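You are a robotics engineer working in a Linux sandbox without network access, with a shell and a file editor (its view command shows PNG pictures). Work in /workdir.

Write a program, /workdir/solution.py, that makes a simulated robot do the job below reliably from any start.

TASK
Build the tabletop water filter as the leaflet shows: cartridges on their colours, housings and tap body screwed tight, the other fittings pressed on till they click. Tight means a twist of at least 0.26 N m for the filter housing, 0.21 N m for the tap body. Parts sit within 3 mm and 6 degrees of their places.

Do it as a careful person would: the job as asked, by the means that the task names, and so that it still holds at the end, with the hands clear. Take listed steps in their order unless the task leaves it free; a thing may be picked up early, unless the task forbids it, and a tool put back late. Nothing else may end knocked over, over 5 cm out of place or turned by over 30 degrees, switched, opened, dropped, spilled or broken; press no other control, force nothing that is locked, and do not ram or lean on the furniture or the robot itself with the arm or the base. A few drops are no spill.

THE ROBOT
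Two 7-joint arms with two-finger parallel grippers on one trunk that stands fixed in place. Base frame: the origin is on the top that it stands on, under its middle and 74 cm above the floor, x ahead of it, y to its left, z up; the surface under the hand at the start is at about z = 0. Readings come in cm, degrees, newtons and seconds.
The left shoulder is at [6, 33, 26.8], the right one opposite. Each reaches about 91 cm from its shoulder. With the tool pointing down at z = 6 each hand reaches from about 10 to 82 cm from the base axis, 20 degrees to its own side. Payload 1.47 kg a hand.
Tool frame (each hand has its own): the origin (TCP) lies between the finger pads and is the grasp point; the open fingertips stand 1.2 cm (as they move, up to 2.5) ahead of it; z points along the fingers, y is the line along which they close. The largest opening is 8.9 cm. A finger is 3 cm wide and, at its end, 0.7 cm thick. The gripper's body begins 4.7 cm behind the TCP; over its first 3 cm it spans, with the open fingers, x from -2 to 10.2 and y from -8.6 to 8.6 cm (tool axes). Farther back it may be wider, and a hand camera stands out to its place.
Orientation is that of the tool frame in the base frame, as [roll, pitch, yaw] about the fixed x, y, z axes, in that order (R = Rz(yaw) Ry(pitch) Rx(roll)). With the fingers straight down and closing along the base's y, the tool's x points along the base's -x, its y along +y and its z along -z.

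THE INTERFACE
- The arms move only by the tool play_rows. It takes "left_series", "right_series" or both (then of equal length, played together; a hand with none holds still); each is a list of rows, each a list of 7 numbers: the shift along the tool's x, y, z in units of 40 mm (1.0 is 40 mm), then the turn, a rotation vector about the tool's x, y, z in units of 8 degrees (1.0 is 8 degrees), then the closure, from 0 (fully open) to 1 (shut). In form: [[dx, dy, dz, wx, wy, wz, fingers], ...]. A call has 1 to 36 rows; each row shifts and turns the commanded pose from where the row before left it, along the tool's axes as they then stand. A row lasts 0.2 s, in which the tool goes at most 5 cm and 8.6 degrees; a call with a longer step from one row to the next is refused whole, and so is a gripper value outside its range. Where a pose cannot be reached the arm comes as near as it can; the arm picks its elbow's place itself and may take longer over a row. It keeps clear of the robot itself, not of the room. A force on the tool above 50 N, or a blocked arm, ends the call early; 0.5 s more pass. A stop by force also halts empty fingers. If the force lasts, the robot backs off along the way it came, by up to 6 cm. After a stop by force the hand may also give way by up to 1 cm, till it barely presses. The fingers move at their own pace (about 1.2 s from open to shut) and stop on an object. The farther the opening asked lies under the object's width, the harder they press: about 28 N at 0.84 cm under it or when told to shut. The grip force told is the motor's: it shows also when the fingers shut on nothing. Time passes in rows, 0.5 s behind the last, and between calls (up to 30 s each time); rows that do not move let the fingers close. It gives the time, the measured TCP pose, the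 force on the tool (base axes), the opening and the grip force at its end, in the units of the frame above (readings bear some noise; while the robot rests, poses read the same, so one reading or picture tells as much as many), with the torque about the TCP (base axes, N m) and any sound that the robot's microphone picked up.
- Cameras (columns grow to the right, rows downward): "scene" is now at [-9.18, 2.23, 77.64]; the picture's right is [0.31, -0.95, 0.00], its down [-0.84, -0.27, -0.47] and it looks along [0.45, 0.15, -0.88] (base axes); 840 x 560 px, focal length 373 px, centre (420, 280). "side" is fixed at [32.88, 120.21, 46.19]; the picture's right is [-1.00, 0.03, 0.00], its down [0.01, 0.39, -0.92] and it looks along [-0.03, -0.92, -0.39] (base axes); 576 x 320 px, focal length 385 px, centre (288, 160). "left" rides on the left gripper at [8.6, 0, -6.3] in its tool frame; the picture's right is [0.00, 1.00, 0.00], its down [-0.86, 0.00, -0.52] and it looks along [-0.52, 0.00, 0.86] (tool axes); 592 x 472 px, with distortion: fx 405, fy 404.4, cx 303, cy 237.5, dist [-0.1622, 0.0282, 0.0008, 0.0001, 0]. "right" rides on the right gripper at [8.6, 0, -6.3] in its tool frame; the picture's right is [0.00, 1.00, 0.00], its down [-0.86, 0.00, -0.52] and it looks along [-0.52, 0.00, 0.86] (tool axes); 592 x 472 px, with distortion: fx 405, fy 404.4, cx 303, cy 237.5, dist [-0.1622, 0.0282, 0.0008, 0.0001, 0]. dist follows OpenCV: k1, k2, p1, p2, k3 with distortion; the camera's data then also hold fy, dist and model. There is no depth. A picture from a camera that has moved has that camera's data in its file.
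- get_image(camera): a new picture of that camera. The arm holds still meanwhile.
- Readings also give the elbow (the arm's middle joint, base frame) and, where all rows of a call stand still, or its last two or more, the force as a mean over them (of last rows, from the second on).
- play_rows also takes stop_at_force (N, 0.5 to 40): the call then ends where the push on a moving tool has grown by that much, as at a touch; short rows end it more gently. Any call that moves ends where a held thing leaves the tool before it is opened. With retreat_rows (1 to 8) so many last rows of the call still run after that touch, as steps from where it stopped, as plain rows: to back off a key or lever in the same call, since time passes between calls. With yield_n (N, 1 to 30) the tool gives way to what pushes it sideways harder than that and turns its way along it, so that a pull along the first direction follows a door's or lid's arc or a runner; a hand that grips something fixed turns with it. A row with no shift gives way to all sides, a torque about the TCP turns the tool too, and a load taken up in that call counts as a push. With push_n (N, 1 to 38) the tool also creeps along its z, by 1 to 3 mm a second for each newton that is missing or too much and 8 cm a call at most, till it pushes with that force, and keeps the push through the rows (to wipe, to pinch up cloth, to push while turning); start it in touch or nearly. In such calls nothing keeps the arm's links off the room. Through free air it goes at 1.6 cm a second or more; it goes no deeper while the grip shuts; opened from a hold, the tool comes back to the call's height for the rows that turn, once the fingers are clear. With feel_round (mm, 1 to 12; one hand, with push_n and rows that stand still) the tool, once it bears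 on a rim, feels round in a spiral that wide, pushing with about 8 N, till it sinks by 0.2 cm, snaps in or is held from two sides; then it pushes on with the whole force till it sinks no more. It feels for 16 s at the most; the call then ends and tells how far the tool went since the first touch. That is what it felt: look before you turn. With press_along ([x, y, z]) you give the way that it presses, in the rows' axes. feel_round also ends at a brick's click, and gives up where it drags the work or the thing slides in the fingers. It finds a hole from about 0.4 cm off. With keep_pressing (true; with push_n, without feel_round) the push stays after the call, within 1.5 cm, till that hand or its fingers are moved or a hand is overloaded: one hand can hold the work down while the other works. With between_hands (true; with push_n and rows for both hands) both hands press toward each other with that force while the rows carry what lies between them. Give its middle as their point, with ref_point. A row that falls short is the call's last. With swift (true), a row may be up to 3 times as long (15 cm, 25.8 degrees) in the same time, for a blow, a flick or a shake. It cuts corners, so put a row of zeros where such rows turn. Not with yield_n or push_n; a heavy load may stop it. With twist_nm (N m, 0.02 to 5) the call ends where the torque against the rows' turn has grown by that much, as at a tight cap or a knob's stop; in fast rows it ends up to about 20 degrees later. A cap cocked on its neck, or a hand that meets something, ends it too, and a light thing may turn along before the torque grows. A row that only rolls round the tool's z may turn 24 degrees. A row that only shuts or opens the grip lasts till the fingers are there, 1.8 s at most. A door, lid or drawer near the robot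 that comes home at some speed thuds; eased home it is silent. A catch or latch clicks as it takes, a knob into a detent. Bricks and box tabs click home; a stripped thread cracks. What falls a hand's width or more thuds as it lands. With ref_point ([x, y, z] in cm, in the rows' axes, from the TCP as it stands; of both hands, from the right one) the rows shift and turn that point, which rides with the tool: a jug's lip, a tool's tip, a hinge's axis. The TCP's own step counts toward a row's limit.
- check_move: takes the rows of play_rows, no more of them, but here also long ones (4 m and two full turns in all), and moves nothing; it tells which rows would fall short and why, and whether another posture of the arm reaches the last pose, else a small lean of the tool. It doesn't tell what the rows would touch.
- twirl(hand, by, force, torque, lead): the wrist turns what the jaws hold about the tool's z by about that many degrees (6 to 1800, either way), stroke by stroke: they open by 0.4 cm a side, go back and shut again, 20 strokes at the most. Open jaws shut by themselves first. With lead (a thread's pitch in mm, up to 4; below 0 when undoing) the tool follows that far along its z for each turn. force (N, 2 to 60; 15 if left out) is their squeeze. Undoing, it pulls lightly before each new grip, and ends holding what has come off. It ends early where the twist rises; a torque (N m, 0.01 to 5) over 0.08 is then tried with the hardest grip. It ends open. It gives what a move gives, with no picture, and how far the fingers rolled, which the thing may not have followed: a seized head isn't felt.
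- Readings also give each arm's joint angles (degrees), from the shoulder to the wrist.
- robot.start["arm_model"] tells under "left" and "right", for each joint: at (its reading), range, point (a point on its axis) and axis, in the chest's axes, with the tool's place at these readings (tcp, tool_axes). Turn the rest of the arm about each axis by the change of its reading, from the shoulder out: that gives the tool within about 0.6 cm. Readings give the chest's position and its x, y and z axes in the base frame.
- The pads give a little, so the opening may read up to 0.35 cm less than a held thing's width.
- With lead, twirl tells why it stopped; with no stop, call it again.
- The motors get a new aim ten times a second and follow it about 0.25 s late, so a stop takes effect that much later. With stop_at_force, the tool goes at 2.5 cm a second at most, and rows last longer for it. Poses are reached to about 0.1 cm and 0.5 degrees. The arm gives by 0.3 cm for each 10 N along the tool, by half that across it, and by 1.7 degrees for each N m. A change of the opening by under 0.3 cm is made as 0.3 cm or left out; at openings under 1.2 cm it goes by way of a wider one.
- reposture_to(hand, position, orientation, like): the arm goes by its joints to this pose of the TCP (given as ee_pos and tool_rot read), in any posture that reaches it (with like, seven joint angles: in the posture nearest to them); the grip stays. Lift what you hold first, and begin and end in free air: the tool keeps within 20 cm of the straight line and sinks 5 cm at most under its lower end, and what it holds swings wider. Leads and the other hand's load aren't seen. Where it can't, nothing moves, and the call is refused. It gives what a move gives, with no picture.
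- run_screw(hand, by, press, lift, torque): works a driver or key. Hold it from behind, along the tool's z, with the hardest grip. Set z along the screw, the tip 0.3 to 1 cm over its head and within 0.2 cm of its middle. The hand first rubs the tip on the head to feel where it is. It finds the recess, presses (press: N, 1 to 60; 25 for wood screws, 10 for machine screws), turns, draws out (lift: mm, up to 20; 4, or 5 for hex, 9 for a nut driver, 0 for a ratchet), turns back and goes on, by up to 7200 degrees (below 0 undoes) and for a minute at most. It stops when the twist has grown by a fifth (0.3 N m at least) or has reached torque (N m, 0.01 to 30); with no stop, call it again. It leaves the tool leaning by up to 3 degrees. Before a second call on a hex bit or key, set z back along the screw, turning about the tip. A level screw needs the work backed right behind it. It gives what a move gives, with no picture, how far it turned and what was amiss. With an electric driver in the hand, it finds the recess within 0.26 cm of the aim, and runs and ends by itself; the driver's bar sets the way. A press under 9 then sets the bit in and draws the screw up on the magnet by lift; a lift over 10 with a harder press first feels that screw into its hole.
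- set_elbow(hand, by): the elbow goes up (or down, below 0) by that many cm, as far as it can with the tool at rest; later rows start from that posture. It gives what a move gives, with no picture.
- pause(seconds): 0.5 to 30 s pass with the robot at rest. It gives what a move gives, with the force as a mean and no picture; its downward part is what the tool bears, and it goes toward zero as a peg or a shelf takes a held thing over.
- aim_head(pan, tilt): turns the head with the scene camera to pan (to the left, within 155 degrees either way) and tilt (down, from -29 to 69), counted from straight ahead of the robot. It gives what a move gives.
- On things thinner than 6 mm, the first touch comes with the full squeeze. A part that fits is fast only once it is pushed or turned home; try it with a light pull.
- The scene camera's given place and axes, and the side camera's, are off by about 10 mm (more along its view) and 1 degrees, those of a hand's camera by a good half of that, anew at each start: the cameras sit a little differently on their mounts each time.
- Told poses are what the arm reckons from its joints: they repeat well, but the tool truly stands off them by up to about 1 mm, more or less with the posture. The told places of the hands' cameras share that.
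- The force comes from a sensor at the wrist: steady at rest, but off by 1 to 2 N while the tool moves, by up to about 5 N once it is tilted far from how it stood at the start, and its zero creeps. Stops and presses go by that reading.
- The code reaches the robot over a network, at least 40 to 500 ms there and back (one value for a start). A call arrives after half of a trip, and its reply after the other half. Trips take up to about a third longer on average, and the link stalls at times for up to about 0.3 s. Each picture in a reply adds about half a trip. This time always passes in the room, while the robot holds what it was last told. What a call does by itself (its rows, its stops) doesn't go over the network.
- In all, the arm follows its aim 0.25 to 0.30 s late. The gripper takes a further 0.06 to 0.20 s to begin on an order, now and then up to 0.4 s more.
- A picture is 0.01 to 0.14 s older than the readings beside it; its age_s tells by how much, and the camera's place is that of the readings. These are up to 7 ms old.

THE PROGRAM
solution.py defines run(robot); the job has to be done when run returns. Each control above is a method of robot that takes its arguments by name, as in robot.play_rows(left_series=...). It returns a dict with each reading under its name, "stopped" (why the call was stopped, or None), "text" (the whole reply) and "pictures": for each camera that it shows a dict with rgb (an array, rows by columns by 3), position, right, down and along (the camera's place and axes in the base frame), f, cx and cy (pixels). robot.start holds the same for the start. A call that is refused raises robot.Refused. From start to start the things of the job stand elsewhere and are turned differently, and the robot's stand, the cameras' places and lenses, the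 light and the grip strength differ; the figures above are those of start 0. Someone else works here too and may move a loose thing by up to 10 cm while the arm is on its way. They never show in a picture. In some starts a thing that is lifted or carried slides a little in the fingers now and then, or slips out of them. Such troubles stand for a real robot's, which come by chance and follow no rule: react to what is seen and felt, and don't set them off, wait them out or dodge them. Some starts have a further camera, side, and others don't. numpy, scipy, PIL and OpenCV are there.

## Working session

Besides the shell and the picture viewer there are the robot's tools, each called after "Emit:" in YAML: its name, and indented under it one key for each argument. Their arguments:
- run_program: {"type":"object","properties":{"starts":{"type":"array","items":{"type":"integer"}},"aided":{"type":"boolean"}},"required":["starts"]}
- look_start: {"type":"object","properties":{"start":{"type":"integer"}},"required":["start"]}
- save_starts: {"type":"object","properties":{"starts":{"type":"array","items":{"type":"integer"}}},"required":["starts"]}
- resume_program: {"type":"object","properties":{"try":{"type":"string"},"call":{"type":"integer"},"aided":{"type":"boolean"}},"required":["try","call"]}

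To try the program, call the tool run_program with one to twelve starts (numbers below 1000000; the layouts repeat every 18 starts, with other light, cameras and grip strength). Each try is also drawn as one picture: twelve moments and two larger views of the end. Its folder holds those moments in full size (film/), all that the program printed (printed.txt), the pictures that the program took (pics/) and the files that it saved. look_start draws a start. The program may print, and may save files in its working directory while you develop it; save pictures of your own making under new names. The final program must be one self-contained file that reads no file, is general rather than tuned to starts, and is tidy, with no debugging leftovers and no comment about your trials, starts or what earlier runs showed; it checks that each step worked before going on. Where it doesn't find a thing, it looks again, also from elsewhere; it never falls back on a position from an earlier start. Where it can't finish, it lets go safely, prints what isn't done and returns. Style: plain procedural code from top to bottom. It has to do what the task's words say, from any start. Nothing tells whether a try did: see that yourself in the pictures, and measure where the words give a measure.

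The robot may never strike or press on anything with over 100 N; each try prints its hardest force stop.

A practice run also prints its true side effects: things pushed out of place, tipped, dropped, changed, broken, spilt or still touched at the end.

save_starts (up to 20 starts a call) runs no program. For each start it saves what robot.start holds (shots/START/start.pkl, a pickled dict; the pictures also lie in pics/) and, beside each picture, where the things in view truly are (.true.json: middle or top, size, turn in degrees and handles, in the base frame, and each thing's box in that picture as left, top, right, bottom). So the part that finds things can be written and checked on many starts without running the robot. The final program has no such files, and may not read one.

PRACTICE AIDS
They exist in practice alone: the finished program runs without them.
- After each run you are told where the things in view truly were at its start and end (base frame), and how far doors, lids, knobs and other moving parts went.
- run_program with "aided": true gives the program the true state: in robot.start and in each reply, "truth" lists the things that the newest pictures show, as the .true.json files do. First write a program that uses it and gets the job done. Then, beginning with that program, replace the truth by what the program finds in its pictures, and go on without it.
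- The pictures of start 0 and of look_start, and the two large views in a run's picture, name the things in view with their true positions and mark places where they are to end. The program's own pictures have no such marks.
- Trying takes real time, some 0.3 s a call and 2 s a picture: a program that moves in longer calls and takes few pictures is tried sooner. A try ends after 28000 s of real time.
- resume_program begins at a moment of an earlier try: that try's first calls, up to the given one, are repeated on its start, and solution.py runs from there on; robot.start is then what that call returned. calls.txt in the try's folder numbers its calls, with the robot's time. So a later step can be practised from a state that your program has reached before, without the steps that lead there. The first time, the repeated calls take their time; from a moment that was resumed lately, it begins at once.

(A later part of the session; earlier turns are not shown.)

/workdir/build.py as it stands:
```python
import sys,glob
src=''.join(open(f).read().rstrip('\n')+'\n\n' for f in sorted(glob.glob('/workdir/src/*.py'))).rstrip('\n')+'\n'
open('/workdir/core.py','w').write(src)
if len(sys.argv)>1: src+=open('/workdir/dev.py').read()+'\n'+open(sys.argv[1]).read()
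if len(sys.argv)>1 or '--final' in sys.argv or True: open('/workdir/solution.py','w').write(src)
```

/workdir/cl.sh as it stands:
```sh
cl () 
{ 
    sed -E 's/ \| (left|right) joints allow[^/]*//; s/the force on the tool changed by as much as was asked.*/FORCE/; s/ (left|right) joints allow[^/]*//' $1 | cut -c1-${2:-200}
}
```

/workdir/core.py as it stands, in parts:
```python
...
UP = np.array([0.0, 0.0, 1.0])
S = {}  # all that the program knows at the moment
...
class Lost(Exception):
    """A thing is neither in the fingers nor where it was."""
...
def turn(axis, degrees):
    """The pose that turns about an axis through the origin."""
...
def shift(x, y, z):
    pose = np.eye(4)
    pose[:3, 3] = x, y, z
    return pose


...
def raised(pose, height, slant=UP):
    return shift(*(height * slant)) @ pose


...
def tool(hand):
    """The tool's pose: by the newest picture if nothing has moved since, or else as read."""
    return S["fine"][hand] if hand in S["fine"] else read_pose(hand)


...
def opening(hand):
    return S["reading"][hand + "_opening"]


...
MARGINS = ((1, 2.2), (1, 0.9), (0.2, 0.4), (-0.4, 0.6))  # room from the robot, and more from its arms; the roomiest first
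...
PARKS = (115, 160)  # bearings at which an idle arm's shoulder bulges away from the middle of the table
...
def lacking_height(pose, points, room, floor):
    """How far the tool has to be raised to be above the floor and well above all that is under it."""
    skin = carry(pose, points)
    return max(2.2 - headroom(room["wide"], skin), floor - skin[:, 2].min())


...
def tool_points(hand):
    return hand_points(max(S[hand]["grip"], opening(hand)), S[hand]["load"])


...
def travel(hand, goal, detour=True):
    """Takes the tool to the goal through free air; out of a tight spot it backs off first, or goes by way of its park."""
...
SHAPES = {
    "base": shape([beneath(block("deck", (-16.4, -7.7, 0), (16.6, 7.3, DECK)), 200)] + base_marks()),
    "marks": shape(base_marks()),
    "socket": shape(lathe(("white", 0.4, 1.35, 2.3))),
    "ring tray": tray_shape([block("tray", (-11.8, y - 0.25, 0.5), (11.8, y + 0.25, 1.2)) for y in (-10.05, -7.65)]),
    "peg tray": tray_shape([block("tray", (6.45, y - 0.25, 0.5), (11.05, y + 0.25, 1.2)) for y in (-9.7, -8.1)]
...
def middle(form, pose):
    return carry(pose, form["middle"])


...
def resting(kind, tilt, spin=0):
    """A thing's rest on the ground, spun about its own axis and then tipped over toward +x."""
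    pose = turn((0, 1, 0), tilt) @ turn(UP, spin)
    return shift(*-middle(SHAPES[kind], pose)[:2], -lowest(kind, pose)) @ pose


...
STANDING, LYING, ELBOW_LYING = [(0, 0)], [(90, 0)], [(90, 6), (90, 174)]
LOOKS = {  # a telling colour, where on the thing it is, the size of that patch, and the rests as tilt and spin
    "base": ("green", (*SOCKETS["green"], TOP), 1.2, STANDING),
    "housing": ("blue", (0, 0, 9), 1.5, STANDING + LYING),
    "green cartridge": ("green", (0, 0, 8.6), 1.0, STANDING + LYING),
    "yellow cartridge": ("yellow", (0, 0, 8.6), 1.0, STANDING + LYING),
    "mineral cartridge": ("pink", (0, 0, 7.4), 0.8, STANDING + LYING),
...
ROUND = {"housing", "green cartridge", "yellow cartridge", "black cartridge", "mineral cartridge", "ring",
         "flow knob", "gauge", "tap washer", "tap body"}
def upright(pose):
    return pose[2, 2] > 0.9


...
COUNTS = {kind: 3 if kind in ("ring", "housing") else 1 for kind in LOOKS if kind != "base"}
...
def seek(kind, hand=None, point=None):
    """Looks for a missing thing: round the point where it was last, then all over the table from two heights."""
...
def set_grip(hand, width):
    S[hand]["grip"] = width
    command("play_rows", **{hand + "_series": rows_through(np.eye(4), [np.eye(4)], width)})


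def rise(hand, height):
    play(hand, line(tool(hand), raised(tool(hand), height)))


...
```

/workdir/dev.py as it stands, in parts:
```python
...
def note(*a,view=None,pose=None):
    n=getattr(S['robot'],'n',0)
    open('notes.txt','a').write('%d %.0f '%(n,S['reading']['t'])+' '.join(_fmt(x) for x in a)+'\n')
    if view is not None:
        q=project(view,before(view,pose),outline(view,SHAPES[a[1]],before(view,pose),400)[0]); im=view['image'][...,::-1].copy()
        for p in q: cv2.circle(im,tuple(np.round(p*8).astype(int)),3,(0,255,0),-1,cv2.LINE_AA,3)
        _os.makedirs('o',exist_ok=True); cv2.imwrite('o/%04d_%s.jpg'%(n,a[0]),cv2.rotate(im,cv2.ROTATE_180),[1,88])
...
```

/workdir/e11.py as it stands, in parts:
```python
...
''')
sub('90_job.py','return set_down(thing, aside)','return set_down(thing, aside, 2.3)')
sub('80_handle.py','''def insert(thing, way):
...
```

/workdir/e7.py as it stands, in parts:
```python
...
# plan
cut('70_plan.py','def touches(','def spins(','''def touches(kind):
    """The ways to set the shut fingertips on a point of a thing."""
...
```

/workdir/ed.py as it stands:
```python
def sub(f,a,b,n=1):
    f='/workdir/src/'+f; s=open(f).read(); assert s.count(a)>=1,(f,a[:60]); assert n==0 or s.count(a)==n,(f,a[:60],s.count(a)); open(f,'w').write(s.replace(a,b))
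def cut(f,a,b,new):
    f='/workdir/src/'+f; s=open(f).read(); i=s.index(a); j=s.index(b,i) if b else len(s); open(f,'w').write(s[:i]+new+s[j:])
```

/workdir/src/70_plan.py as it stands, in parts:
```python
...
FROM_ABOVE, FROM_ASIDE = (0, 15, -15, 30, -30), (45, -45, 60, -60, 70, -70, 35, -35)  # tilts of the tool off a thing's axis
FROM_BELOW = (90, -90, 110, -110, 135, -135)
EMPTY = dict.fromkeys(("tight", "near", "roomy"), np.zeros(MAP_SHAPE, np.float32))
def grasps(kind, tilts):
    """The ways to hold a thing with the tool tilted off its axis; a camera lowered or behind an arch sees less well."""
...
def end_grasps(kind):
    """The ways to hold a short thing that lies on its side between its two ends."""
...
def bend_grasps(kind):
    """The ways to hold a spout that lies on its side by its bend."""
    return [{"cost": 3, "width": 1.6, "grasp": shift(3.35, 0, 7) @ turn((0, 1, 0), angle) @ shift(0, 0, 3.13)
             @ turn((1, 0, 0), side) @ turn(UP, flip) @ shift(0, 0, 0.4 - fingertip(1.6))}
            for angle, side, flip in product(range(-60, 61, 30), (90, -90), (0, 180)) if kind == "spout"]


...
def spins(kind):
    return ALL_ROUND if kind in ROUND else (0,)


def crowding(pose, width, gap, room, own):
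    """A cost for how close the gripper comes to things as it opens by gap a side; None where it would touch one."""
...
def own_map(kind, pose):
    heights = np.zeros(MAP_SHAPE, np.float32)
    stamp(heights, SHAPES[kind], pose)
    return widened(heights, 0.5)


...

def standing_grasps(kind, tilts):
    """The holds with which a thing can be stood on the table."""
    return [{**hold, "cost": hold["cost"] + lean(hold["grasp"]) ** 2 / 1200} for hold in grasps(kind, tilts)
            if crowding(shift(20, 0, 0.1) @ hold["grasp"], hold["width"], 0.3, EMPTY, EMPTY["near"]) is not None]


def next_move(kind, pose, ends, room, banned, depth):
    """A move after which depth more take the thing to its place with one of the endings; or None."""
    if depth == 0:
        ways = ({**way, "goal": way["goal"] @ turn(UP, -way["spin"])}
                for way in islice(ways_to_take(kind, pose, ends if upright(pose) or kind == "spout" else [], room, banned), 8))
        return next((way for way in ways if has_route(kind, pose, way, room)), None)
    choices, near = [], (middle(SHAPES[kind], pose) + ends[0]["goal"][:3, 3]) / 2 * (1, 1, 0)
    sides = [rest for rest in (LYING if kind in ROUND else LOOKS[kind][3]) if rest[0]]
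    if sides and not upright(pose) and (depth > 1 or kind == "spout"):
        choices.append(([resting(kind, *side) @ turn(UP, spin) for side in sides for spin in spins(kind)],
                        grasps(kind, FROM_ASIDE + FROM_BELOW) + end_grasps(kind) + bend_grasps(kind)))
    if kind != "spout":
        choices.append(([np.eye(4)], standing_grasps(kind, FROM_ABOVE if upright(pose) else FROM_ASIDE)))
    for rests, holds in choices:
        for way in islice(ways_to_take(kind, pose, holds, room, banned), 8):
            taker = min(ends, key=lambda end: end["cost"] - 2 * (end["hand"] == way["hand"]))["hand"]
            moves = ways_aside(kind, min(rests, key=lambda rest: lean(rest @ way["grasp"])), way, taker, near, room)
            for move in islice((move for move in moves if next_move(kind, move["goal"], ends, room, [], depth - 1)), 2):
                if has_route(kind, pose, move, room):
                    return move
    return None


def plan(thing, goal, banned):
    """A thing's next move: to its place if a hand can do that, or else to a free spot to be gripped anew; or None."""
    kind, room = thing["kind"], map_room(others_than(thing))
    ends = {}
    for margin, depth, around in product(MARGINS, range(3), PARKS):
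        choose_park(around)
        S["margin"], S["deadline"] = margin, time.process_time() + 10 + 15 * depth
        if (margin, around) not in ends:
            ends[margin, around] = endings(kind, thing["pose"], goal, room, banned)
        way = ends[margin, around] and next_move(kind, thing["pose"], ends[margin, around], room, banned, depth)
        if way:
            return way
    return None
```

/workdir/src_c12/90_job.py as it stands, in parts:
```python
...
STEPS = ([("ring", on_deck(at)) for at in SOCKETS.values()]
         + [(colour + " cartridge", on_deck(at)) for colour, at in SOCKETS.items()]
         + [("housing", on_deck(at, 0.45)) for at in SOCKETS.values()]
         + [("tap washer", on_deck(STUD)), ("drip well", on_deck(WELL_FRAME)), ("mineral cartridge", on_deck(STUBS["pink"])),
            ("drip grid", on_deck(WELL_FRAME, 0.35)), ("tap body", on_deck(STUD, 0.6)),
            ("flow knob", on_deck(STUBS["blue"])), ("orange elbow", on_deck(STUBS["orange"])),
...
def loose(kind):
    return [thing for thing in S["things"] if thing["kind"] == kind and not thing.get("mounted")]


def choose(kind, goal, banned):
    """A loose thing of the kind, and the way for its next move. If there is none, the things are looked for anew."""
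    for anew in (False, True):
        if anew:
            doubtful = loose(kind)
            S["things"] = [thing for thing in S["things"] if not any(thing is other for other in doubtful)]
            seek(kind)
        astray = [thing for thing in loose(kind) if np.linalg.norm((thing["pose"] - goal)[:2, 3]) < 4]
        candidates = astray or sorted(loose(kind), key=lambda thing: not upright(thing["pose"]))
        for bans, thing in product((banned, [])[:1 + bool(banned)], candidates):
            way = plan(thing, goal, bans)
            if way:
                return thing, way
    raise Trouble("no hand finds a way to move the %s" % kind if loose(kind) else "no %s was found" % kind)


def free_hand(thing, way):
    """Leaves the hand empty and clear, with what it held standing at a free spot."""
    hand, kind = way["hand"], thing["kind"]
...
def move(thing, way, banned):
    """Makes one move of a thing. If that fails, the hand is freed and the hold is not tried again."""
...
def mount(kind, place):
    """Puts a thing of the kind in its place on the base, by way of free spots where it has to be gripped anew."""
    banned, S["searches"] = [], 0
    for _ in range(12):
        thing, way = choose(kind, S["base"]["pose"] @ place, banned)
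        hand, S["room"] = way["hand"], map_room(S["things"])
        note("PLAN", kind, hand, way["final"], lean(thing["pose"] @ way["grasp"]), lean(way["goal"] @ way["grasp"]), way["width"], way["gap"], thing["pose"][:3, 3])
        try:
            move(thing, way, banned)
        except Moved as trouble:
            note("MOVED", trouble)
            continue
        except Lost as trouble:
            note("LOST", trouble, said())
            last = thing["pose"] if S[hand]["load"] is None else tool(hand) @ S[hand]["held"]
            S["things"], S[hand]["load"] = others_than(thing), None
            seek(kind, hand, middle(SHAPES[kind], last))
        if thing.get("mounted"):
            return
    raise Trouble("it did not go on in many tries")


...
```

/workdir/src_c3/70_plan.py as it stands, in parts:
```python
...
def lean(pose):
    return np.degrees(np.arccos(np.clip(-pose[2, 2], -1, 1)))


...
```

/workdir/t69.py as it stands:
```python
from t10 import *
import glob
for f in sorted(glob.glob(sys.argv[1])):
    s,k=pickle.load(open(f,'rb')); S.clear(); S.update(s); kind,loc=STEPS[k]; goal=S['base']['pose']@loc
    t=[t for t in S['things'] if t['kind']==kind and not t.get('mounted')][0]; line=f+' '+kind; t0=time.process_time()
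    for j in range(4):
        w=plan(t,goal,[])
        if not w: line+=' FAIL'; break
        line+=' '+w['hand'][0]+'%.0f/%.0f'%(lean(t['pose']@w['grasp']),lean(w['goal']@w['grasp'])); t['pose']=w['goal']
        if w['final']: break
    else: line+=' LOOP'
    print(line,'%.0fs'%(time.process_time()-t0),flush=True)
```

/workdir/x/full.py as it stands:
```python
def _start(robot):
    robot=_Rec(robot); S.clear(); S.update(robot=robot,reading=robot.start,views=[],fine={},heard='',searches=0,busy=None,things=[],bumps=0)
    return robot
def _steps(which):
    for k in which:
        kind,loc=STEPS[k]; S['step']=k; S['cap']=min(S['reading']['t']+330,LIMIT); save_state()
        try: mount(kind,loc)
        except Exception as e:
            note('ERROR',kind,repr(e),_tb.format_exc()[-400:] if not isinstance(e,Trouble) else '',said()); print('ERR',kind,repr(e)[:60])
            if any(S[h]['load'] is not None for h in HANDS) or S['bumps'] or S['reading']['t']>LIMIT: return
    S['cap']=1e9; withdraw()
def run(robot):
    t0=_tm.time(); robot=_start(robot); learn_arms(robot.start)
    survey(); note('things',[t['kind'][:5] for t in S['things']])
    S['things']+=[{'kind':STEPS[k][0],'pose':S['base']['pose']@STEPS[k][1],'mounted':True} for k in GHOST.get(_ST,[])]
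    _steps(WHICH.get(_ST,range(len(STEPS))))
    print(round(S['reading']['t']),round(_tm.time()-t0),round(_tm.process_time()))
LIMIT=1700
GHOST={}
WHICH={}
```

```bash
cd /workdir; cat > e1.py <<'E'
from ed import *
sub('70_plan.py','FROM_BELOW = (90, -90, 110, -110, 135, -135)','FROM_BELOW = (90, -90, 110, -110, 120, -120, 135, -135, 145, -145)')
cut('70_plan.py','def standing_grasps(kind, tilts):','def next_move(','''@lru_cache(maxsize=None)
def resting_holds(kind, tilts, lying):
    """A thing's rests, lying or standing, and the holds with which it can be left so on the table."""
    rests, holds, kept = [np.eye(4)], grasps(kind, tilts), []
    if lying:
        sides = [side for side in (LYING if kind in ROUND else LOOKS[kind][3]) if side[0]]
        rests = [resting(kind, *side) @ turn(UP, spin) for side in sides for spin in spins(kind)]
        holds += end_grasps(kind) + bend_grasps(kind)
    owns = [own_map(kind, rest) for rest in rests]
    for hold in holds if rests else []:
        at, own = min(((rest @ hold["grasp"], own) for rest, own in zip(rests, owns)), key=lambda pair: lean(pair[0]))
        if crowding(raised(at, 0.1), hold["width"], 0.3, EMPTY, own) is not None:
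            kept.append({**hold, "cost": hold["cost"] + lean(at) ** 2 / 1200})
    return rests, kept


''')
cut('70_plan.py','    sides = [rest for rest in (LYING if kind in ROUND else LOOKS[kind][3]) if rest[0]]','    for rests, holds in choices:','''    if not upright(pose) and (depth > 1 or kind == "spout"):
        choices.append(resting_holds(kind, FROM_ASIDE + FROM_BELOW, True))
    if kind != "spout":
        choices.append(resting_holds(kind, FROM_ABOVE if upright(pose) else FROM_ASIDE, False))
''')
sub('70_plan.py','def plan(thing, goal, banned):','def plan(thing, goal, banned, depths=(0, 1, 2)):')
sub('70_plan.py','product(MARGINS, range(3), PARKS)','product(MARGINS, depths, PARKS)')
E
python3 e1.py; python3 build.py; grep -n "def next_move" -A24 src/70_plan.py | head -40;  (timeout 500 python3 t69.py 'w/fall_[13]_*' > /tmp/f2.txt 2>&1 ) & timeout 480 python3 t69.py 'w/fall_4_*' > /tmp/f1.txt 2>&1; wait; cat /tmp/f1.txt /tmp/f2.txt
```

```text
272:def next_move(kind, pose, ends, room, banned, depth):
273-    """A move after which depth more take the thing to its place with one of the endings; or None."""
274-    if depth == 0:
275-        ways = ({**way, "goal": way["goal"] @ turn(UP, -way["spin"])}
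276-                for way in islice(ways_to_take(kind, pose, ends if upright(pose) or kind == "spout" else [], room, banned), 8))
277-        return next((way for way in ways if has_route(kind, pose, way, room)), None)
278-    choices, near = [], (middle(SHAPES[kind], pose) + ends[0]["goal"][:3, 3]) / 2 * (1, 1, 0)
279-    if not upright(pose) and (depth > 1 or kind == "spout"):
280-        choices.append(resting_holds(kind, FROM_ASIDE + FROM_BELOW, True))
281-    if kind != "spout":
282-        choices.append(resting_holds(kind, FROM_ABOVE if upright(pose) else FROM_ASIDE, False))
283-    for rests, holds in choices:
284-        for way in islice(ways_to_take(kind, pose, holds, room, banned), 8):
285-            taker = min(ends, key=lambda end: end["cost"] - 2 * (end["hand"] == way["hand"]))["hand"]
286-            moves = ways_aside(kind, min(rests, key=lambda rest: lean(rest @ way["grasp"])), way, taker, near, room)
287-            for move in islice((move for move in moves if next_move(kind, move["goal"], ends, room, [], depth - 1)), 2):
288-                if has_route(kind, pose, move, room):
289-                    return move
290-    return None
291-
292-
293-def plan(thing, goal, banned, depths=(0, 1, 2)):
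294-    """A thing's next move: to its place if a hand can do that, or else to a free spot to be gripped anew; or None."""
295-    kind, room = thing["kind"], map_room(others_than(thing))
296-    ends = {}
w/fall_4_13.pkl gauge r35/55 l30/60 l0/0 7s
w/fall_4_14.pkl flow knob r35/55 l56/35 l30/30 10s
w/fall_4_27.pkl red elbow FAIL 5s
w/fall_4_3.pkl drip well FAIL 10s
w/fall_4_31.pkl flow knob FAIL 5s
w/fall_4_40.pkl housing r60/30 l30/60 r0/0 5s
w/fall_4_49.pkl housing l60/30 r30/60 r0/0 4s
w/fall_4_52.pkl flow knob FAIL 4s
w/fall_4_55.pkl housing l60/30 l30/60 r0/0 3s
w/fall_1_10.pkl yellow cartridge FAIL 10s
w/fall_1_20.pkl flow knob FAIL 4s
w/fall_1_27.pkl green cartridge r31/30 r20/70 r0/0 8s
w/fall_1_32.pkl ring l15/15 1s
w/fall_1_34.pkl housing l35/55 l20/70 l0/0 3s
w/fall_1_36.pkl drip well FAIL 7s
w/fall_1_37.pkl housing FAIL 11s
w/fall_1_43.pkl flow knob r35/55 l55/35 l30/30 3s
w/fall_1_44.pkl yellow cartridge r48/45 l36/60 r0/0 11s
w/fall_1_5.pkl ring l0/0 1s
w/fall_1_53.pkl black cartridge FAIL 10s
w/fall_1_6.pkl flow knob FAIL 5s
w/fall_3_1.pkl housing l60/30 l30/60 l0/0 3s
w/fall_3_13.pkl gauge FAIL 11s
w/fall_3_25.pkl mineral cartridge r60/30 l20/70 l0/0 7s
w/fall_3_38.pkl housing l60/30 r30/60 r0/0 3s
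w/fall_3_5.pkl gauge r35/55 l48/45 l15/15 8s
w/fall_3_53.pkl mineral cartridge FAIL 11s
w/fall_3_68.pkl drip grid FAIL 39s
w/fall_3_76.pkl housing FAIL 14s
```

```bash
cd /workdir; cat > e1.py <<'E'
from ed import *
sub('90_job.py','''def choose(kind, goal, banned):
    """A loose thing of the kind, and the way for its next move. If there is none, the things are looked for anew."""''','''def neighbours(things):
    """The other loose things that lie close to one of these, the nearest first."""
    apart = [(np.linalg.norm((middle(SHAPES[thing["kind"]], thing["pose"]) - middle(SHAPES[other["kind"]], other["pose"]))[:2]),
              other) for thing in things for kind in COUNTS for other in loose(kind) if other is not thing]
    return [other for distance, other in sorted(apart, key=lambda pair: pair[0]) if distance < 12]


def choose(kind, goal, banned):
    """A loose thing of the kind, and its next move. Failing that, it is looked for anew, or a neighbour makes way."""''')
sub('90_job.py','''                return thing, way
    raise''','''                return thing, way
    for thing in neighbours(loose(kind)):
        way = plan(thing, S["base"]["pose"] @ dict(STEPS)[thing["kind"]], banned, (1, 2))
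        if way:
            return thing, way
    raise''')
sub('90_job.py','seek(kind, hand, middle(SHAPES[kind], last))','seek(thing["kind"], hand, middle(SHAPES[thing["kind"]], last))')
sub('90_job.py','note("PLAN", kind,','note("PLAN", thing["kind"],')
E
python3 e1.py; python3 build.py; python3 - <<'E'
s=open('/workdir/t69.py').read()
s=s.replace("""    for j in range(4):
        w=plan(t,goal,[])
        if not w: line+=' FAIL'; break
        line+=' '+w""","""    core.seek=lambda kind:S['things'].append(t0_); t0_=t; S['things']=[o for o in S['things'] if o is t or o['kind']!=kind or o.get('mounted')]
    for j in range(6):
        try: t,w=choose(kind,goal,[])
        except Trouble: line+=' FAIL'; break
        line+=' '+t['kind'][:3]+':'+w""")
open('/workdir/t69.py','w').write(s)
E
(timeout 500 python3 t69.py 'w/fall_1_[135][036].pkl' > /tmp/f2.txt 2>&1 ) & (timeout 480 python3 t69.py 'w/fall_4_3*';python3 t69.py 'w/fall_3_68*')  > /tmp/f1.txt 2>&1; wait; cat /tmp/f1.txt /tmp/f2.txt; (python3 t10.py 0 1 2 3 4 5 6 7 8 > w/b0.txt 2>&1 & python3 t10.py 9 10 11 12 13 14 15 16 17 > w/b1.txt 2>&1; wait); cat w/b0.txt w/b1.txt | sed 's/|rin [lr]//g' | cut -c1-260
```

```text
w/fall_4_3.pkl drip well dri:l15/15 dri:r0/0 30s
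w/fall_4_31.pkl flow knob gau:l0/0 flo:l0/0 flo:r55/35 flo:l30/30 15s
w/fall_3_68.pkl drip grid FAIL 86s
w/fall_1_10.pkl yellow cartridge hou:r52/45 yel:l45/45 yel:l0/0 25s
w/fall_1_36.pkl drip well ora:l21/21 red:l45/45 FAIL 73s
w/fall_1_53.pkl black cartridge hou:l22/70 bla:l20/70 bla:r0/0 23s
0    |yel l |bla l |gre l |hou l31/60 l |hou l45/45 l |hou l |tap l |dri l |min l45/45 l |dri l[5s] |tap l10/0 l45/45 l@-70 |flo r30/30@40 |ora r45/45 r |red r16/16 r31/60 l30/30 |gau l |spo r 31s
1    |yel r |bla r |gre r |hou l30/60 l |hou l |hou l |tap r |dri r15/15 |min r45/45 r |dri r |tap r@-80 |flo r30/30@50 |ora r31/60 r |red l34/34 l31/60 l |gau r |spo r 25s
2    |yel l |bla l |gre l |hou l20/70 l |hou l |hou l |tap r |dri r |min l46/45 l |dri r |tap r@-90 |flo r30/30@40 |ora r9/16 r21/70 r |red r4/4 r45/45 r |gau r15/15 |spo r 27s
3    |yel l |bla l |gre r |hou l20/70 l |hou l |hou r |tap r |dri r15/15 |min r46/45 r |dri r15/15 |tap r30/60 l@-80 |flo r30/30@40 |ora r4/4 r45/45 l |red r4/4 r31/60 r |gau l30/30 |spo r 27s
4 15/15 15/15 15/15 |yel l |bla l |gre l |hou l22/70 l |hou l |hou l |tap r |dri r |min r22/70 r |dri r |tap r@-100 |flo l30/30@50 |ora l4/4 l31/60 l |red l26/26 l45/45 l |gau r15/15 |spo r 28s
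5 30/30 15/15  |yel l |bla l |gre l |hou l30/60 l |hou l |hou l |tap r15/15 |dri r |min r30/60 r |dri r15/15 |tap r r20/70 r@-90 |flo r30/30@40 |ora r36/36 r31/60 r |red r4/4 r31/60 r |gau l15/15 |spo r 31s
6 30/30  15/15 |yel r |bla l |gre l |hou l30/60 l |hou l |hou l |tap r15/15 |dri r |min r45/45 r |dri r |tap r@-90 |flo l30/30@40 |ora r34/34 r21/70 r |red l19/6 l31/60 l |gau l |spo r 29s
7 15/15 15/15 15/15 |yel l |bla l |gre l |hou l30/60 l |hou l |hou l |tap l15/15 |dri l15/15 |min r46/45 r |dri r[5s] |tap r l20/70 l@-80 |flo r30/30@40 |ora r4/4 r31/60 r |red l16/16 l21/70 r |gau r15/15 |spo r 33s
8    |yel r |bla l |gre l |hou l l30/60 l |hou l |hou l |tap r |dri r |min r56/35! r |dri r |tap r10/0 r20/70 r@-100 |flo r30/30@80 |ora r31/31 l21/70 l |red r45/45 r |gau l |spo r 32s
9  15/15 15/15 |yel l |bla l |gre l |hou l31/60 l |hou l |hou l |tap r30/30 |dri r30/30 r |min r r30/60 r[6s] |dri r |tap r30/60 r@-90 |flo r30/30@50 |ora l31/60 l |red l6/6 l21/70 r |gau l |spo r 35s
10   15/15 |yel l |bla l |gre l |hou l45/45 l |hou l20/70 l |hou l |tap r15/15 |dri l |min l30/60 l |dri r |tap r l30/60 l@-80 |flo r30/30@40 |ora r16/16 r31/60 r30/30 |red r36/36 l45/45 l15/15 |gau l15/15 |spo r 32s
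11    |yel r15/15 |bla l |gre l |hou l56/35 l |hou l |hou l |tap r |dri r |min l30/60 l |dri r |tap l l30/60 l@-80 |flo l30/30@40 |ora r21/70 r |red r16/16 l31/60 l |gau r30/30 |spo r 28s
12 30/30   |yel l15/15 |bla l |gre l |hou l30/60 r |hou l |hou l |tap l |dri l |min l |dri l |tap l30/60 l@-80 |flo l30/30@50 |ora r21/70 r |red r21/70 r |gau r |spo r 26s
13 15/15   |yel l15/15 |bla l |gre l |hou l22/70 r |hou l |hou l |tap l |dri l |min l45/45 l |dri l[6s] |tap l@-80 |flo r30/30@40 |ora l14/14 l21/70 r15/15 |red r4/4 r21/70 r |gau r15/15 |spo r 33s
14 15/15   |yel l |bla l |gre l |hou l30/60 l |hou l |hou l |tap r |dri r |min r20/70 r |dri r |tap r45/45 r@-80 |flo r30/30@40 |ora l45/45 l |red l19/6 l31/60 l |gau l |spo r 23s
15  30/30 15/15 |yel l |bla l |gre l |hou l30/60 l |hou l |hou l |tap r15/15 |dri r30/30 r |min l31/60 l |dri r |tap r20/70 r@-90 |flo r30/30@50 |ora l4/4 l45/45 l |red l4/4 l45/45 l |gau l15/15 |spo r 34s
16 15/15 15/15 15/15 |yel r |bla r |gre l |hou l30/60 l |hou l |hou l |tap r15/15 |dri r15/15 |min l20/20 r30/60 r[6s] |dri r |tap r30/30 l45/45 l@-80 |flo l30/30@50 |ora l21/21 l31/60 l |red r14/14 l31/60 l |gau l15/15 |spo r 36s
17  30/30 15/15 |yel r |bla l15/15 |gre l |hou l20/70 l |hou l31/60 l |hou l |tap r15/15 |dri r |min r22/70 r |dri r |tap r46/45 r@-90 |flo r30/30@90 |ora l21/70 l |red r36/36 r21/70 r |gau l |spo r 31s
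```

```bash
cd /workdir; cat x/full.py | sed 's/^LIMIT=1700/LIMIT=2100/' > x/drop.py; cat >> x/drop.py <<'E'
DROP={51:[1,9,12,15,18],85:[4,10,13,17,18],60:[0,7,11,14,18],28:[5,12,14,16,17]}
_bring=bring
def bring(thing,way,height):
    k=S['step']
    if k in DROP.get(_ST,[]) and way['final']:
        DROP[_ST].remove(k); hand=way['hand']; rng=np.random.default_rng(_ST*100+k)
        up=rng.uniform(3,13); frac=rng.uniform(.2,.6)*(up>7 or k==18)
        to=shift(*(frac*(way['goal'][:3,3]-thing['pose'][:3,3])*(1,1,0)))@raised(tool(hand),up)
        rise(hand,up)
        if frac and lacking_height(to,tool_points(hand),S['room'],0)<1:
            with suppress(Trouble): travel(hand,to)
        set_grip(hand,opening(hand)+.6); note('DROPPED',thing['kind'],tool(hand)[:3,3])
        raise Lost('test drop')
    return _bring(thing,way,height)
E
python3 build.py x/drop.py; python3 -c "import solution"; (sleep 600; top -b -n 1 | head -15 > /tmp/top.txt) > /dev/null 2>&1 &
```

```text
(no output)
```

Emit:
run_program:
  starts: [51,85,60,28]
  aided: true

```text
start 51: the program ran to its end; ended at 1743 s after 909 calls; force stops 0; side effects: none; picture: runs/017_start51/film.png
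truly, at the start (base frame, cm): filter base middle [29.0, -3.5, 3.1], turned -90.0 degrees; sealing ring middle [21.4, 38.6, 1.4], turned -90.0 degrees; yellow cartridge middle [2.8, 9.1, 4.6], turned 38.0 degrees; sealing ring middle [21.4, 30.0, 1.4], turned -90.0 degrees; black cartridge middle [17.5, 5.4, 4.6], turned 114.0 degrees; sealing ring middle [21.4, 21.4, 1.4], turned -90.0 degrees; green cartridge middle [30.2, 23.8, 5.1], turned 66.0 degrees; tap washer middle [21.2, -45.8, 1.5], turned -90.0 degrees; drip well middle [4.6, -47.9, 0.9], turned -137.0 degrees; drip grid middle [29.5, -36.5, 1.8], turned -90.0 degrees; filter housing middle [49.1, 34.0, 2.8], turned 89.0 degrees; filter housing middle [38.6, 30.0, 5.6], turned -90.0 degrees; filter housing middle [38.6, 21.4, 5.6], turned -90.0 degrees; red elbow middle [23.7, -26.4, 1.3], turned -145.0 degrees; orange elbow middle [10.1, -16.8, 0.8], turned -176.0 degrees; pressure gauge middle [33.4, -28.4, 2.2], turned 0.0 degrees
truly, at the end (base frame, cm): filter base middle [29.0, -3.5, 3.1], turned -90.0 degrees; sealing ring middle [32.5, 8.5, 3.9], turned -122.0 degrees; yellow cartridge middle [32.5, 8.5, 8.3], turned -60.0 degrees; sealing ring middle [32.5, 0.0, 3.9], turned -129.0 degrees; black cartridge middle [32.5, 0.0, 8.3], turned 133.0 degrees; sealing ring middle [32.4, -8.5, 3.9], turned -95.0 degrees; green cartridge middle [32.5, -8.4, 8.3], turned 135.0 degrees; tap washer middle [24.9, -9.0, 4.0], turned 101.0 degrees; drip well middle [25.1, -15.7, 4.6], turned 90.0 degrees; drip grid middle [25.1, -15.6, 5.4], turned -91.0 degrees; filter housing middle [32.5, -8.5, 9.2], turned 64.0 degrees; filter housing middle [32.5, 0.0, 9.2], turned -150.0 degrees; filter housing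 middle [32.5, 8.5, 9.2], turned -99.0 degrees; red elbow middle [50.7, 0.7, 1.7], turned -93.0 degrees; orange elbow middle [24.5, 6.0, 5.4], turned -90.0 degrees; pressure gauge middle [25.0, 1.0, 5.4], turned 28.0 degrees
ERR red elbow Trouble('no hand finds a way to move the red elbow')
1743 3616 128

start 85: the program ran to its end; ended at 1565 s after 711 calls; force stops 0; side effects: none; picture: runs/017_start85/film.png
truly, at the start (base frame, cm): filter base middle [31.7, 23.9, 3.1], turned -32.0 degrees; sealing ring middle [26.4, 63.6, 1.4], turned -90.0 degrees; yellow cartridge middle [37.1, 45.8, 5.1], turned 86.0 degrees; sealing ring middle [26.4, 55.0, 1.4], turned -90.0 degrees; black cartridge middle [57.6, 47.8, 4.6], turned 4.0 degrees; sealing ring middle [26.4, 46.4, 1.4], turned -90.0 degrees; green cartridge middle [34.0, 56.1, 5.1], turned 103.0 degrees; tap washer middle [25.8, -25.1, 1.5], turned -91.0 degrees; drip well middle [34.1, -25.2, 1.4], turned -91.0 degrees; drip grid middle [34.2, -15.9, 1.8], turned -91.0 degrees; filter housing middle [12.5, 64.8, 2.8], turned -108.0 degrees; filter housing middle [43.6, 55.0, 5.6], turned -90.0 degrees; filter housing middle [43.6, 46.4, 5.6], turned -90.0 degrees; red elbow middle [46.2, 0.8, 0.8], turned 75.0 degrees; orange elbow middle [20.7, -14.4, 0.8], turned -27.0 degrees; pressure gauge middle [38.1, 2.8, 1.7], turned -38.0 degrees
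truly, at the end (base frame, cm): filter base middle [31.3, 23.6, 3.1], turned -33.0 degrees; sealing ring middle [37.4, 23.9, 3.9], turned 169.0 degrees; yellow cartridge middle [23.1, 33.1, 8.3], turned -88.0 degrees; sealing ring middle [23.2, 33.0, 3.9], turned 87.0 degrees; black cartridge middle [30.3, 28.5, 8.3], turned -162.0 degrees; sealing ring middle [30.3, 28.4, 3.9], turned -153.0 degrees; green cartridge middle [37.4, 23.9, 8.3], turned 46.0 degrees; tap washer middle [33.8, 17.2, 4.0], turned -106.0 degrees; drip well middle [39.5, 13.8, 4.6], turned 147.0 degrees; drip grid middle [39.4, 13.8, 5.4], turned -33.0 degrees; filter housing middle [37.4, 23.9, 9.2], turned 77.0 degrees; filter housing middle [30.3, 28.4, 9.2], turned -142.0 degrees; filter housing middle [23.1, 33.0, 9.2], turned 149.0 degrees; red elbow middle [17.1, 27.4, 5.4], turned -33.0 degrees; orange elbow middle [20.9, 24.9, 5.4], turned -33.0 degrees; pressure gauge middle [25.4, 22.7, 5.4], turned 21.0 degrees
1565 3246 83

start 60: the program ran to its end; ended at 1419 s after 717 calls; force stops 0; side effects: none; picture: runs/017_start60/film.png
truly, at the start (base frame, cm): filter base middle [28.0, -1.3, 3.1], turned -90.0 degrees; sealing ring middle [21.4, 38.6, 1.4], turned -90.0 degrees; yellow cartridge middle [45.7, 9.2, 4.6], turned -113.0 degrees; sealing ring middle [21.4, 30.0, 1.4], turned -90.0 degrees; black cartridge middle [26.4, 48.9, 4.6], turned -154.0 degrees; sealing ring middle [21.4, 21.4, 1.4], turned -90.0 degrees; green cartridge middle [29.9, 27.7, 5.1], turned -134.0 degrees; tap washer middle [23.5, -47.1, 1.5], turned -89.0 degrees; drip well middle [31.8, -46.9, 1.4], turned -89.0 degrees; drip grid middle [31.7, -37.6, 1.8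], turned -89.0 degrees; filter housing middle [49.5, 45.6, 2.8], turned 43.0 degrees; filter housing middle [38.6, 30.0, 5.6], turned -90.0 degrees; filter housing middle [38.6, 21.4, 5.6], turned -90.0 degrees; red elbow middle [23.8, -24.0, 1.1], turned 122.0 degrees; orange elbow middle [2.7, -41.5, 0.8], turned 47.0 degrees; pressure gauge middle [13.2, -10.7, 1.7], turned -122.0 degrees
truly, at the end (base frame, cm): filter base middle [28.0, -1.3, 3.1], turned -90.0 degrees; sealing ring middle [31.4, -6.4, 3.9], turned -146.0 degrees; yellow cartridge middle [31.5, 10.7, 8.3], turned -102.0 degrees; sealing ring middle [31.5, 10.6, 3.9], turned -73.0 degrees; black cartridge middle [31.5, 2.2, 8.3], turned 116.0 degrees; sealing ring middle [31.4, 2.1, 3.9], turned -132.0 degrees; green cartridge middle [31.5, -6.3, 8.3], turned 177.0 degrees; tap washer middle [23.9, -6.7, 4.0], turned 102.0 degrees; drip well middle [24.1, -13.4, 4.6], turned 90.0 degrees; drip grid middle [24.2, -13.4, 5.4], turned -91.0 degrees; filter housing middle [31.5, 2.2, 9.2], turned 36.0 degrees; filter housing middle [31.4, -6.3, 9.2], turned 43.0 degrees; filter housing middle [31.5, 10.7, 9.2], turned -97.0 degrees; red elbow middle [23.5, 12.7, 5.4], turned -91.0 degrees; orange elbow middle [23.5, 8.2, 5.4], turned -90.0 degrees; pressure gauge middle [24.0, 3.2, 5.4], turned 145.0 degrees
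1419 3110 79

start 28: the program ran to its end; ended at 1829 s after 866 calls; force stops 0; side effects: none; picture: runs/017_start28/film.png
truly, at the start (base frame, cm): filter base middle [34.0, -3.5, 3.1], turned -90.0 degrees; sealing ring middle [26.4, 38.6, 1.4], turned -90.0 degrees; yellow cartridge middle [21.0, 11.1, 4.6], turned 121.0 degrees; sealing ring middle [26.4, 30.0, 1.4], turned -90.0 degrees; black cartridge middle [54.9, 31.4, 4.6], turned -178.0 degrees; sealing ring middle [26.4, 21.4, 1.4], turned -90.0 degrees; green cartridge middle [35.8, 36.0, 5.1], turned 65.0 degrees; tap washer middle [26.2, -45.8, 1.5], turned -90.0 degrees; drip well middle [11.0, -11.2, 0.9], turned 73.0 degrees; drip grid middle [34.5, -36.5, 1.8], turned -90.0 degrees; filter housing middle [54.8, 10.3, 2.8], turned 139.0 degrees; filter housing middle [43.6, 30.0, 5.6], turned -90.0 degrees; filter housing middle [38.2, 22.6, 3.3], turned -94.0 degrees; red elbow middle [11.0, -21.8, 0.8], turned 42.0 degrees; orange elbow middle [50.3, -27.3, 0.8], turned -28.0 degrees; pressure gauge middle [31.0, -26.9, 2.2], turned 128.0 degrees
truly, at the end (base frame, cm): filter base middle [34.0, -3.6, 3.1], turned -90.0 degrees; sealing ring middle [37.4, -8.6, 3.9], turned 134.0 degrees; yellow cartridge middle [37.6, 8.4, 8.3], turned 134.0 degrees; sealing ring middle [37.6, 8.4, 3.9], turned -68.0 degrees; black cartridge middle [37.6, -0.1, 8.3], turned 132.0 degrees; sealing ring middle [37.6, -0.1, 3.9], turned -101.0 degrees; green cartridge middle [37.5, -8.6, 8.3], turned 16.0 degrees; tap washer middle [29.9, -9.0, 4.0], turned 79.0 degrees; drip well middle [30.1, -15.7, 4.6], turned -91.0 degrees; drip grid middle [30.0, -15.6, 5.4],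 turned -91.0 degrees; filter housing middle [37.5, -0.1, 9.2], turned -51.0 degrees; filter housing middle [37.6, 8.4, 9.2], turned -135.0 degrees; filter housing middle [37.5, -8.6, 9.2], turned -79.0 degrees; red elbow middle [29.6, 10.5, 5.4], turned -90.0 degrees; orange elbow middle [-5.9, 15.2, 0.8], turned 78.0 degrees; pressure gauge middle [30.1, 1.0, 5.4], turned 117.0 degrees
ERR orange elbow Trouble('no orange elbow was found')
1828 3580 167
```

```bash
cd /workdir; head -14 /tmp/top.txt | cut -c1-110; . ./cl.sh; for s in 51 85 60 28; do echo "== $s"; cl runs/017_start$s/notes.txt 150 | grep -E '^[0-9]' | grep -E 'TROUBLE|LOST|MOVED|ERROR|no way|fell short|DROPPED|finds|calibrated|things|bear' | grep -v 'LOST test drop' | cut -c1-150; done
```

```text
top - 19:10:02 up 12:20,  0 users,  load average: 0.23, 0.47, 0.92
Tasks: 94 total, 1 running, 93 sleep, 0 d-sleep, 0 stopped, 0 zombie
%Cpu(s):  4.9 us,  0.0 sy,  0.0 ni, 95.1 id,  0.0 wa,  0.0 hi,  0.0 si,  0.0 st 
MiB Mem :   3984.7 total,   2789.1 free,    910.4 used,    519.5 buff/cache     
MiB Swap:      0.0 total,      0.0 free,      0.0 used.   3074.3 avail Mem 

  PID USER      PR  NI    VIRT    RES    SHR S  %CPU  %MEM     TIME+ COMMAND
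11716 agent     20   0  569488 191228  56344 S   5.0   4.7   0:33.87 python3.13
    1 root      10 -10   72364  19180   9976 S   0.0   0.5   2:22.33 process_a+
    2 root      20   0       0      0      0 S   0.0   0.0   0:00.00 kthreadd
    3 root      20   0       0      0      0 S   0.0   0.0   0:00.00 pool_work+
    4 root       0 -20       0      0      0 I   0.0   0.0   0:00.00 kworker/R+
    5 root       0 -20       0      0      0 I   0.0   0.0   0:00.00 kworker/R+
    6 root       0 -20       0      0      0 I   0.0   0.0   0:00.00 kworker/R+
== 51
27 45 calibrated right 0.72 0.44
39 70 calibrated left 0.74 0.44
44 80 things [base ring  peg t housi housi housi green yello miner ring ring ring red e orang flow  gauge drip  black tap w tap b drip  spout]
64 127 bear ring right -0.01 0
77 147 DROPPED ring [24.4 30.4 9.54]
77 147 finds ring []
81 153 finds ring [[0.71 [22.3 29.7 1.25] 1.00]]
83 159 LOST the ring is not where it was
83 159 finds ring []
88 172 finds ring [[0.72 [22.6 21.7 1.56] 1.00]]
107 207 bear ring right 0.23 0
157 293 LOST the green cartridge is not where it was
161 301 finds green cartridge [[0.67 [32.1 23.9 5.18] 1.00]]
166 312 LOST it has slipped out of the fingers/ heard: thud / stopped in row 7 (left hand): the held thing left the tool; the commanded pose is now th
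170 318 finds green cartridge [[0.65 [30.9 18.4 2.59] -0.07]]
207 386 LOST the housing is not where it was
211 393 finds housing [[0.58 [40.5 21.3 5.82] 1.00] [0.54 [40.6 29.9 5.34] -1.00]]
219 409 LOST the housing is not where it was
223 415 finds housing [[0.57 [40.7 29.8 5.80] 1.00] [0.48 [40.7 29.9 5.28] -1.00]]
335 689 DROPPED tap washer [21.1 -45.7 9.71]
339 697 finds tap washer [[0.64 [21.4 -45.8 1.50] 1.00]]
373 756 TROUBLE the spot for the drip well is not free/ stopped in row 6 (right hand): FORCE
450 894 DROPPED drip grid [29.6 -38.5 9.50]
454 902 finds drip grid [[0.79 [29.8 -37.8 1.69] 1.00]]
579 1143 LOST the flow knob is not where it was
583 1149 finds flow knob [[0.54 [44.9 -5.96 1.23] 1.00] [0.43 [44.9 -5.96 0.94] -1.00]]
627 1223 DROPPED orange elbow [45.2 7.70 16.3]
631 1231 finds orange elbow [[0.64 [66.4 22.2 1.01] 0.06]]
686 1346 LOST it has slipped out of the fingers/ heard: thud / stopped in row 27 (left hand): the held thing left the tool; the commanded pose is now 
690 1355 finds red elbow [[0.40 [50.2 1.45 2.05] 1.00]]
696 1372 finds red elbow [[0.40 [50.2 1.47 2.04] 1.00]]
714 1400 finds red elbow [[0.40 [50.2 1.13 2.03] 1.00]]
740 1439 finds red elbow [[0.40 [50.2 1.13 2.03] 1.00]]
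762 1484 finds red elbow [[0.58 [50.2 1.29 0.79] 1.00]]
762 1484 ERROR red elbow Trouble('no hand finds a way to move the red elbow')  
800 1556 DROPPED spout [31.6 -25.2 19.9]
804 1564 finds spout [[0.30 [38.3 -44.7 5.99] 1.00] [0.56 [22.5 -44.8 1.40] -0.03]]
840 1613 TROUBLE the spout does not sit right
854 1640 TROUBLE the spout does not go onto its seat/ stopped in row 6 (right hand): FORCE
878 1679 LOST the spout is not where it was
882 1687 finds spout [[0 [38.4 -44.3 5.99] 1.00] [0.55 [47.4 7.24 0.74] -0.05]]
== 85
27 53 calibrated right 0.73 0.31
40 81 calibrated left 0.68 0.31
43 89 things [base ring  peg t housi housi housi green yello miner ring ring ring red e orang flow  gauge drip  black tap w tap b drip  spout]
66 145 bear ring left 0.16 15.0
121 252 DROPPED black cartridge [57.5 47.6 13.3]
125 259 finds black cartridge [[0.69 [54.6 53.0 1.87] 0.01]]
316 740 DROPPED drip well [37.0 -6.16 16.2]
320 747 finds drip well [[0.74 [37.9 -6.57 1.65] 1.00]]
387 888 DROPPED tap body [38.8 1.32 16.9]
391 895 finds tap body [[0.65 [39.2 -6.26 2.05] -0.11]]
621 1373 DROPPED gauge [38.1 2.91 8.83]
626 1381 finds gauge [[0.48 [39.3 13.5 5.51] 1.00] [0.52 [32.0 7.14 1.58] -1.00]]
679 1496 DROPPED spout [40.6 -9.73 14.7]
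683 1504 finds spout [[0.16 [43.0 -23.9 5.98] 1.00] [0.65 [30.6 -28.4 1.21] 0.02]]
== 60
27 49 calibrated right 0.72 0.42
39 75 calibrated left 0.77 0.42
43 84 things [base ring  peg t housi housi housi green yello miner ring ring ring red e orang flow  gauge drip  black tap w tap b drip  spout]
54 114 DROPPED ring [23.6 39.4 13.2]
54 114 finds ring []
54 114 finds ring []
78 155 finds ring [[0.76 [22.1 38.3 1.47] 1.00]]
130 246 bear ring right 0.19 0
210 412 DROPPED housing [36.8 20.2 21.7]
214 418 finds housing [[0.70 [37.2 29.1 3.42] 0] [0.21 [37.2 26.6 5.48] -1.00]]
365 754 DROPPED mineral cartridge [21.6 -7.16 19.3]
369 762 finds mineral cartridge [[0.72 [16.2 -1.46 1.72] 0.01]]
526 1065 DROPPED flow knob [15.5 -6.83 16.5]
530 1071 finds flow knob [[0.50 [17.3 -8.39 1.16] 1.00] [0.41 [17.2 -8.35 1.51] 0.07]]
683 1360 DROPPED spout [36.8 -34.5 16.3]
687 1368 finds spout [[0.11 [40.4 -45.2 5.99] 1.00] [0.61 [29.9 -58.3 0.84] -0.02]]
== 28
27 50 calibrated right 0.71 0.47
38 73 calibrated left 0.68 0.47
43 83 things [base ring  peg t housi housi housi green yello miner ring ring ring red e orang flow  gauge drip  black tap w tap b drip  spout]
50 111 LOST it has slipped out of the fingers/ stopped in row 5 (left hand): the held thing left the tool; the commanded pose is now the measured one
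54 121 finds ring [[0.69 [29.2 41.3 1.33] 0.99]]
133 268 DROPPED green cartridge [35.6 36.0 14.2]
138 275 finds green cartridge [[0.67 [35.7 36.0 5.16] 1.00]]
220 479 TROUBLE the fingers met something beside the housing/ stopped in row 4 (left hand): FORCE
357 767 DROPPED drip grid [32.3 -28.1 17.6]
361 773 finds drip grid [[0.67 [41.2 -33.6 1.80] 1.00]]
394 852 LOST it has slipped out of the fingers/ stopped in row 5 (left hand): the held thing left the tool; the commanded pose is now the measured one
398 859 finds tap body [[0.52 [16.0 -2.34 1.32] 0.07]]
482 1046 DROPPED flow knob [13.2 -45.1 7.76]
488 1059 finds flow knob [[0.69 [10.5 -43.5 1.25] 1.00] [0.55 [10.5 -43.5 0.98] -1.00]]
529 1138 LOST it has slipped out of the fingers heard: thud / stopped (right hand): the held thing left the tool; the commanded pose is now the measur
533 1147 finds orange elbow []
539 1165 finds orange elbow []
561 1207 finds orange elbow []
587 1250 finds orange elbow []
607 1287 finds orange elbow []
633 1327 finds orange elbow [[0.17 [42.8 -13.6 0.61] 0.03]]
633 1327 ERROR orange elbow Trouble('no orange elbow was found')  
667 1407 DROPPED red elbow [18.4 -1.34 8.79]
671 1413 finds red elbow [[0.37 [18.3 -1.08 0.90] 0.01]]
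671 1413 finds orange elbow []
677 1432 finds red elbow [[0.38 [18.0 -1.16 0.91] 0.25]]
677 1432 finds orange elbow []
695 1469 finds red elbow [[0.37 [18.1 -1.14 0.90] 0.23]]
695 1469 finds orange elbow []
721 1514 finds red elbow [[0.41 [17.9 -1.20 1.27] 0.43]]
721 1514 finds orange elbow []
728 1543 MOVED the red elbow lies differently
765 1616 LOST the gauge is not where it was
769 1623 finds orange elbow []
769 1623 finds gauge [[0.42 [29.9 -6.00 5.42] 1.00] [0.73 [29.0 -26.6 2.12] 0.52]]
791 1678 DROPPED gauge [21.9 -0.63 16.3]
795 1684 finds orange elbow []
795 1684 finds gauge [[0.47 [36.2 1.74 1.98] 1.00] [0.61 [11.6 9.48 1.63] 0.52]]
815 1736 LOST it has slipped out of the fingers/ heard: thud / stopped in row 12 (right hand): the held thing left the tool; the commanded pose is now
819 1744 finds orange elbow [[0.44 [-5.49 16.2 1.07] 0.01]]
819 1744 finds gauge [[0.68 [22.8 0.45 1.67] 0.99] [0.49 [53.8 2.70 1.97] 0.37]]
```

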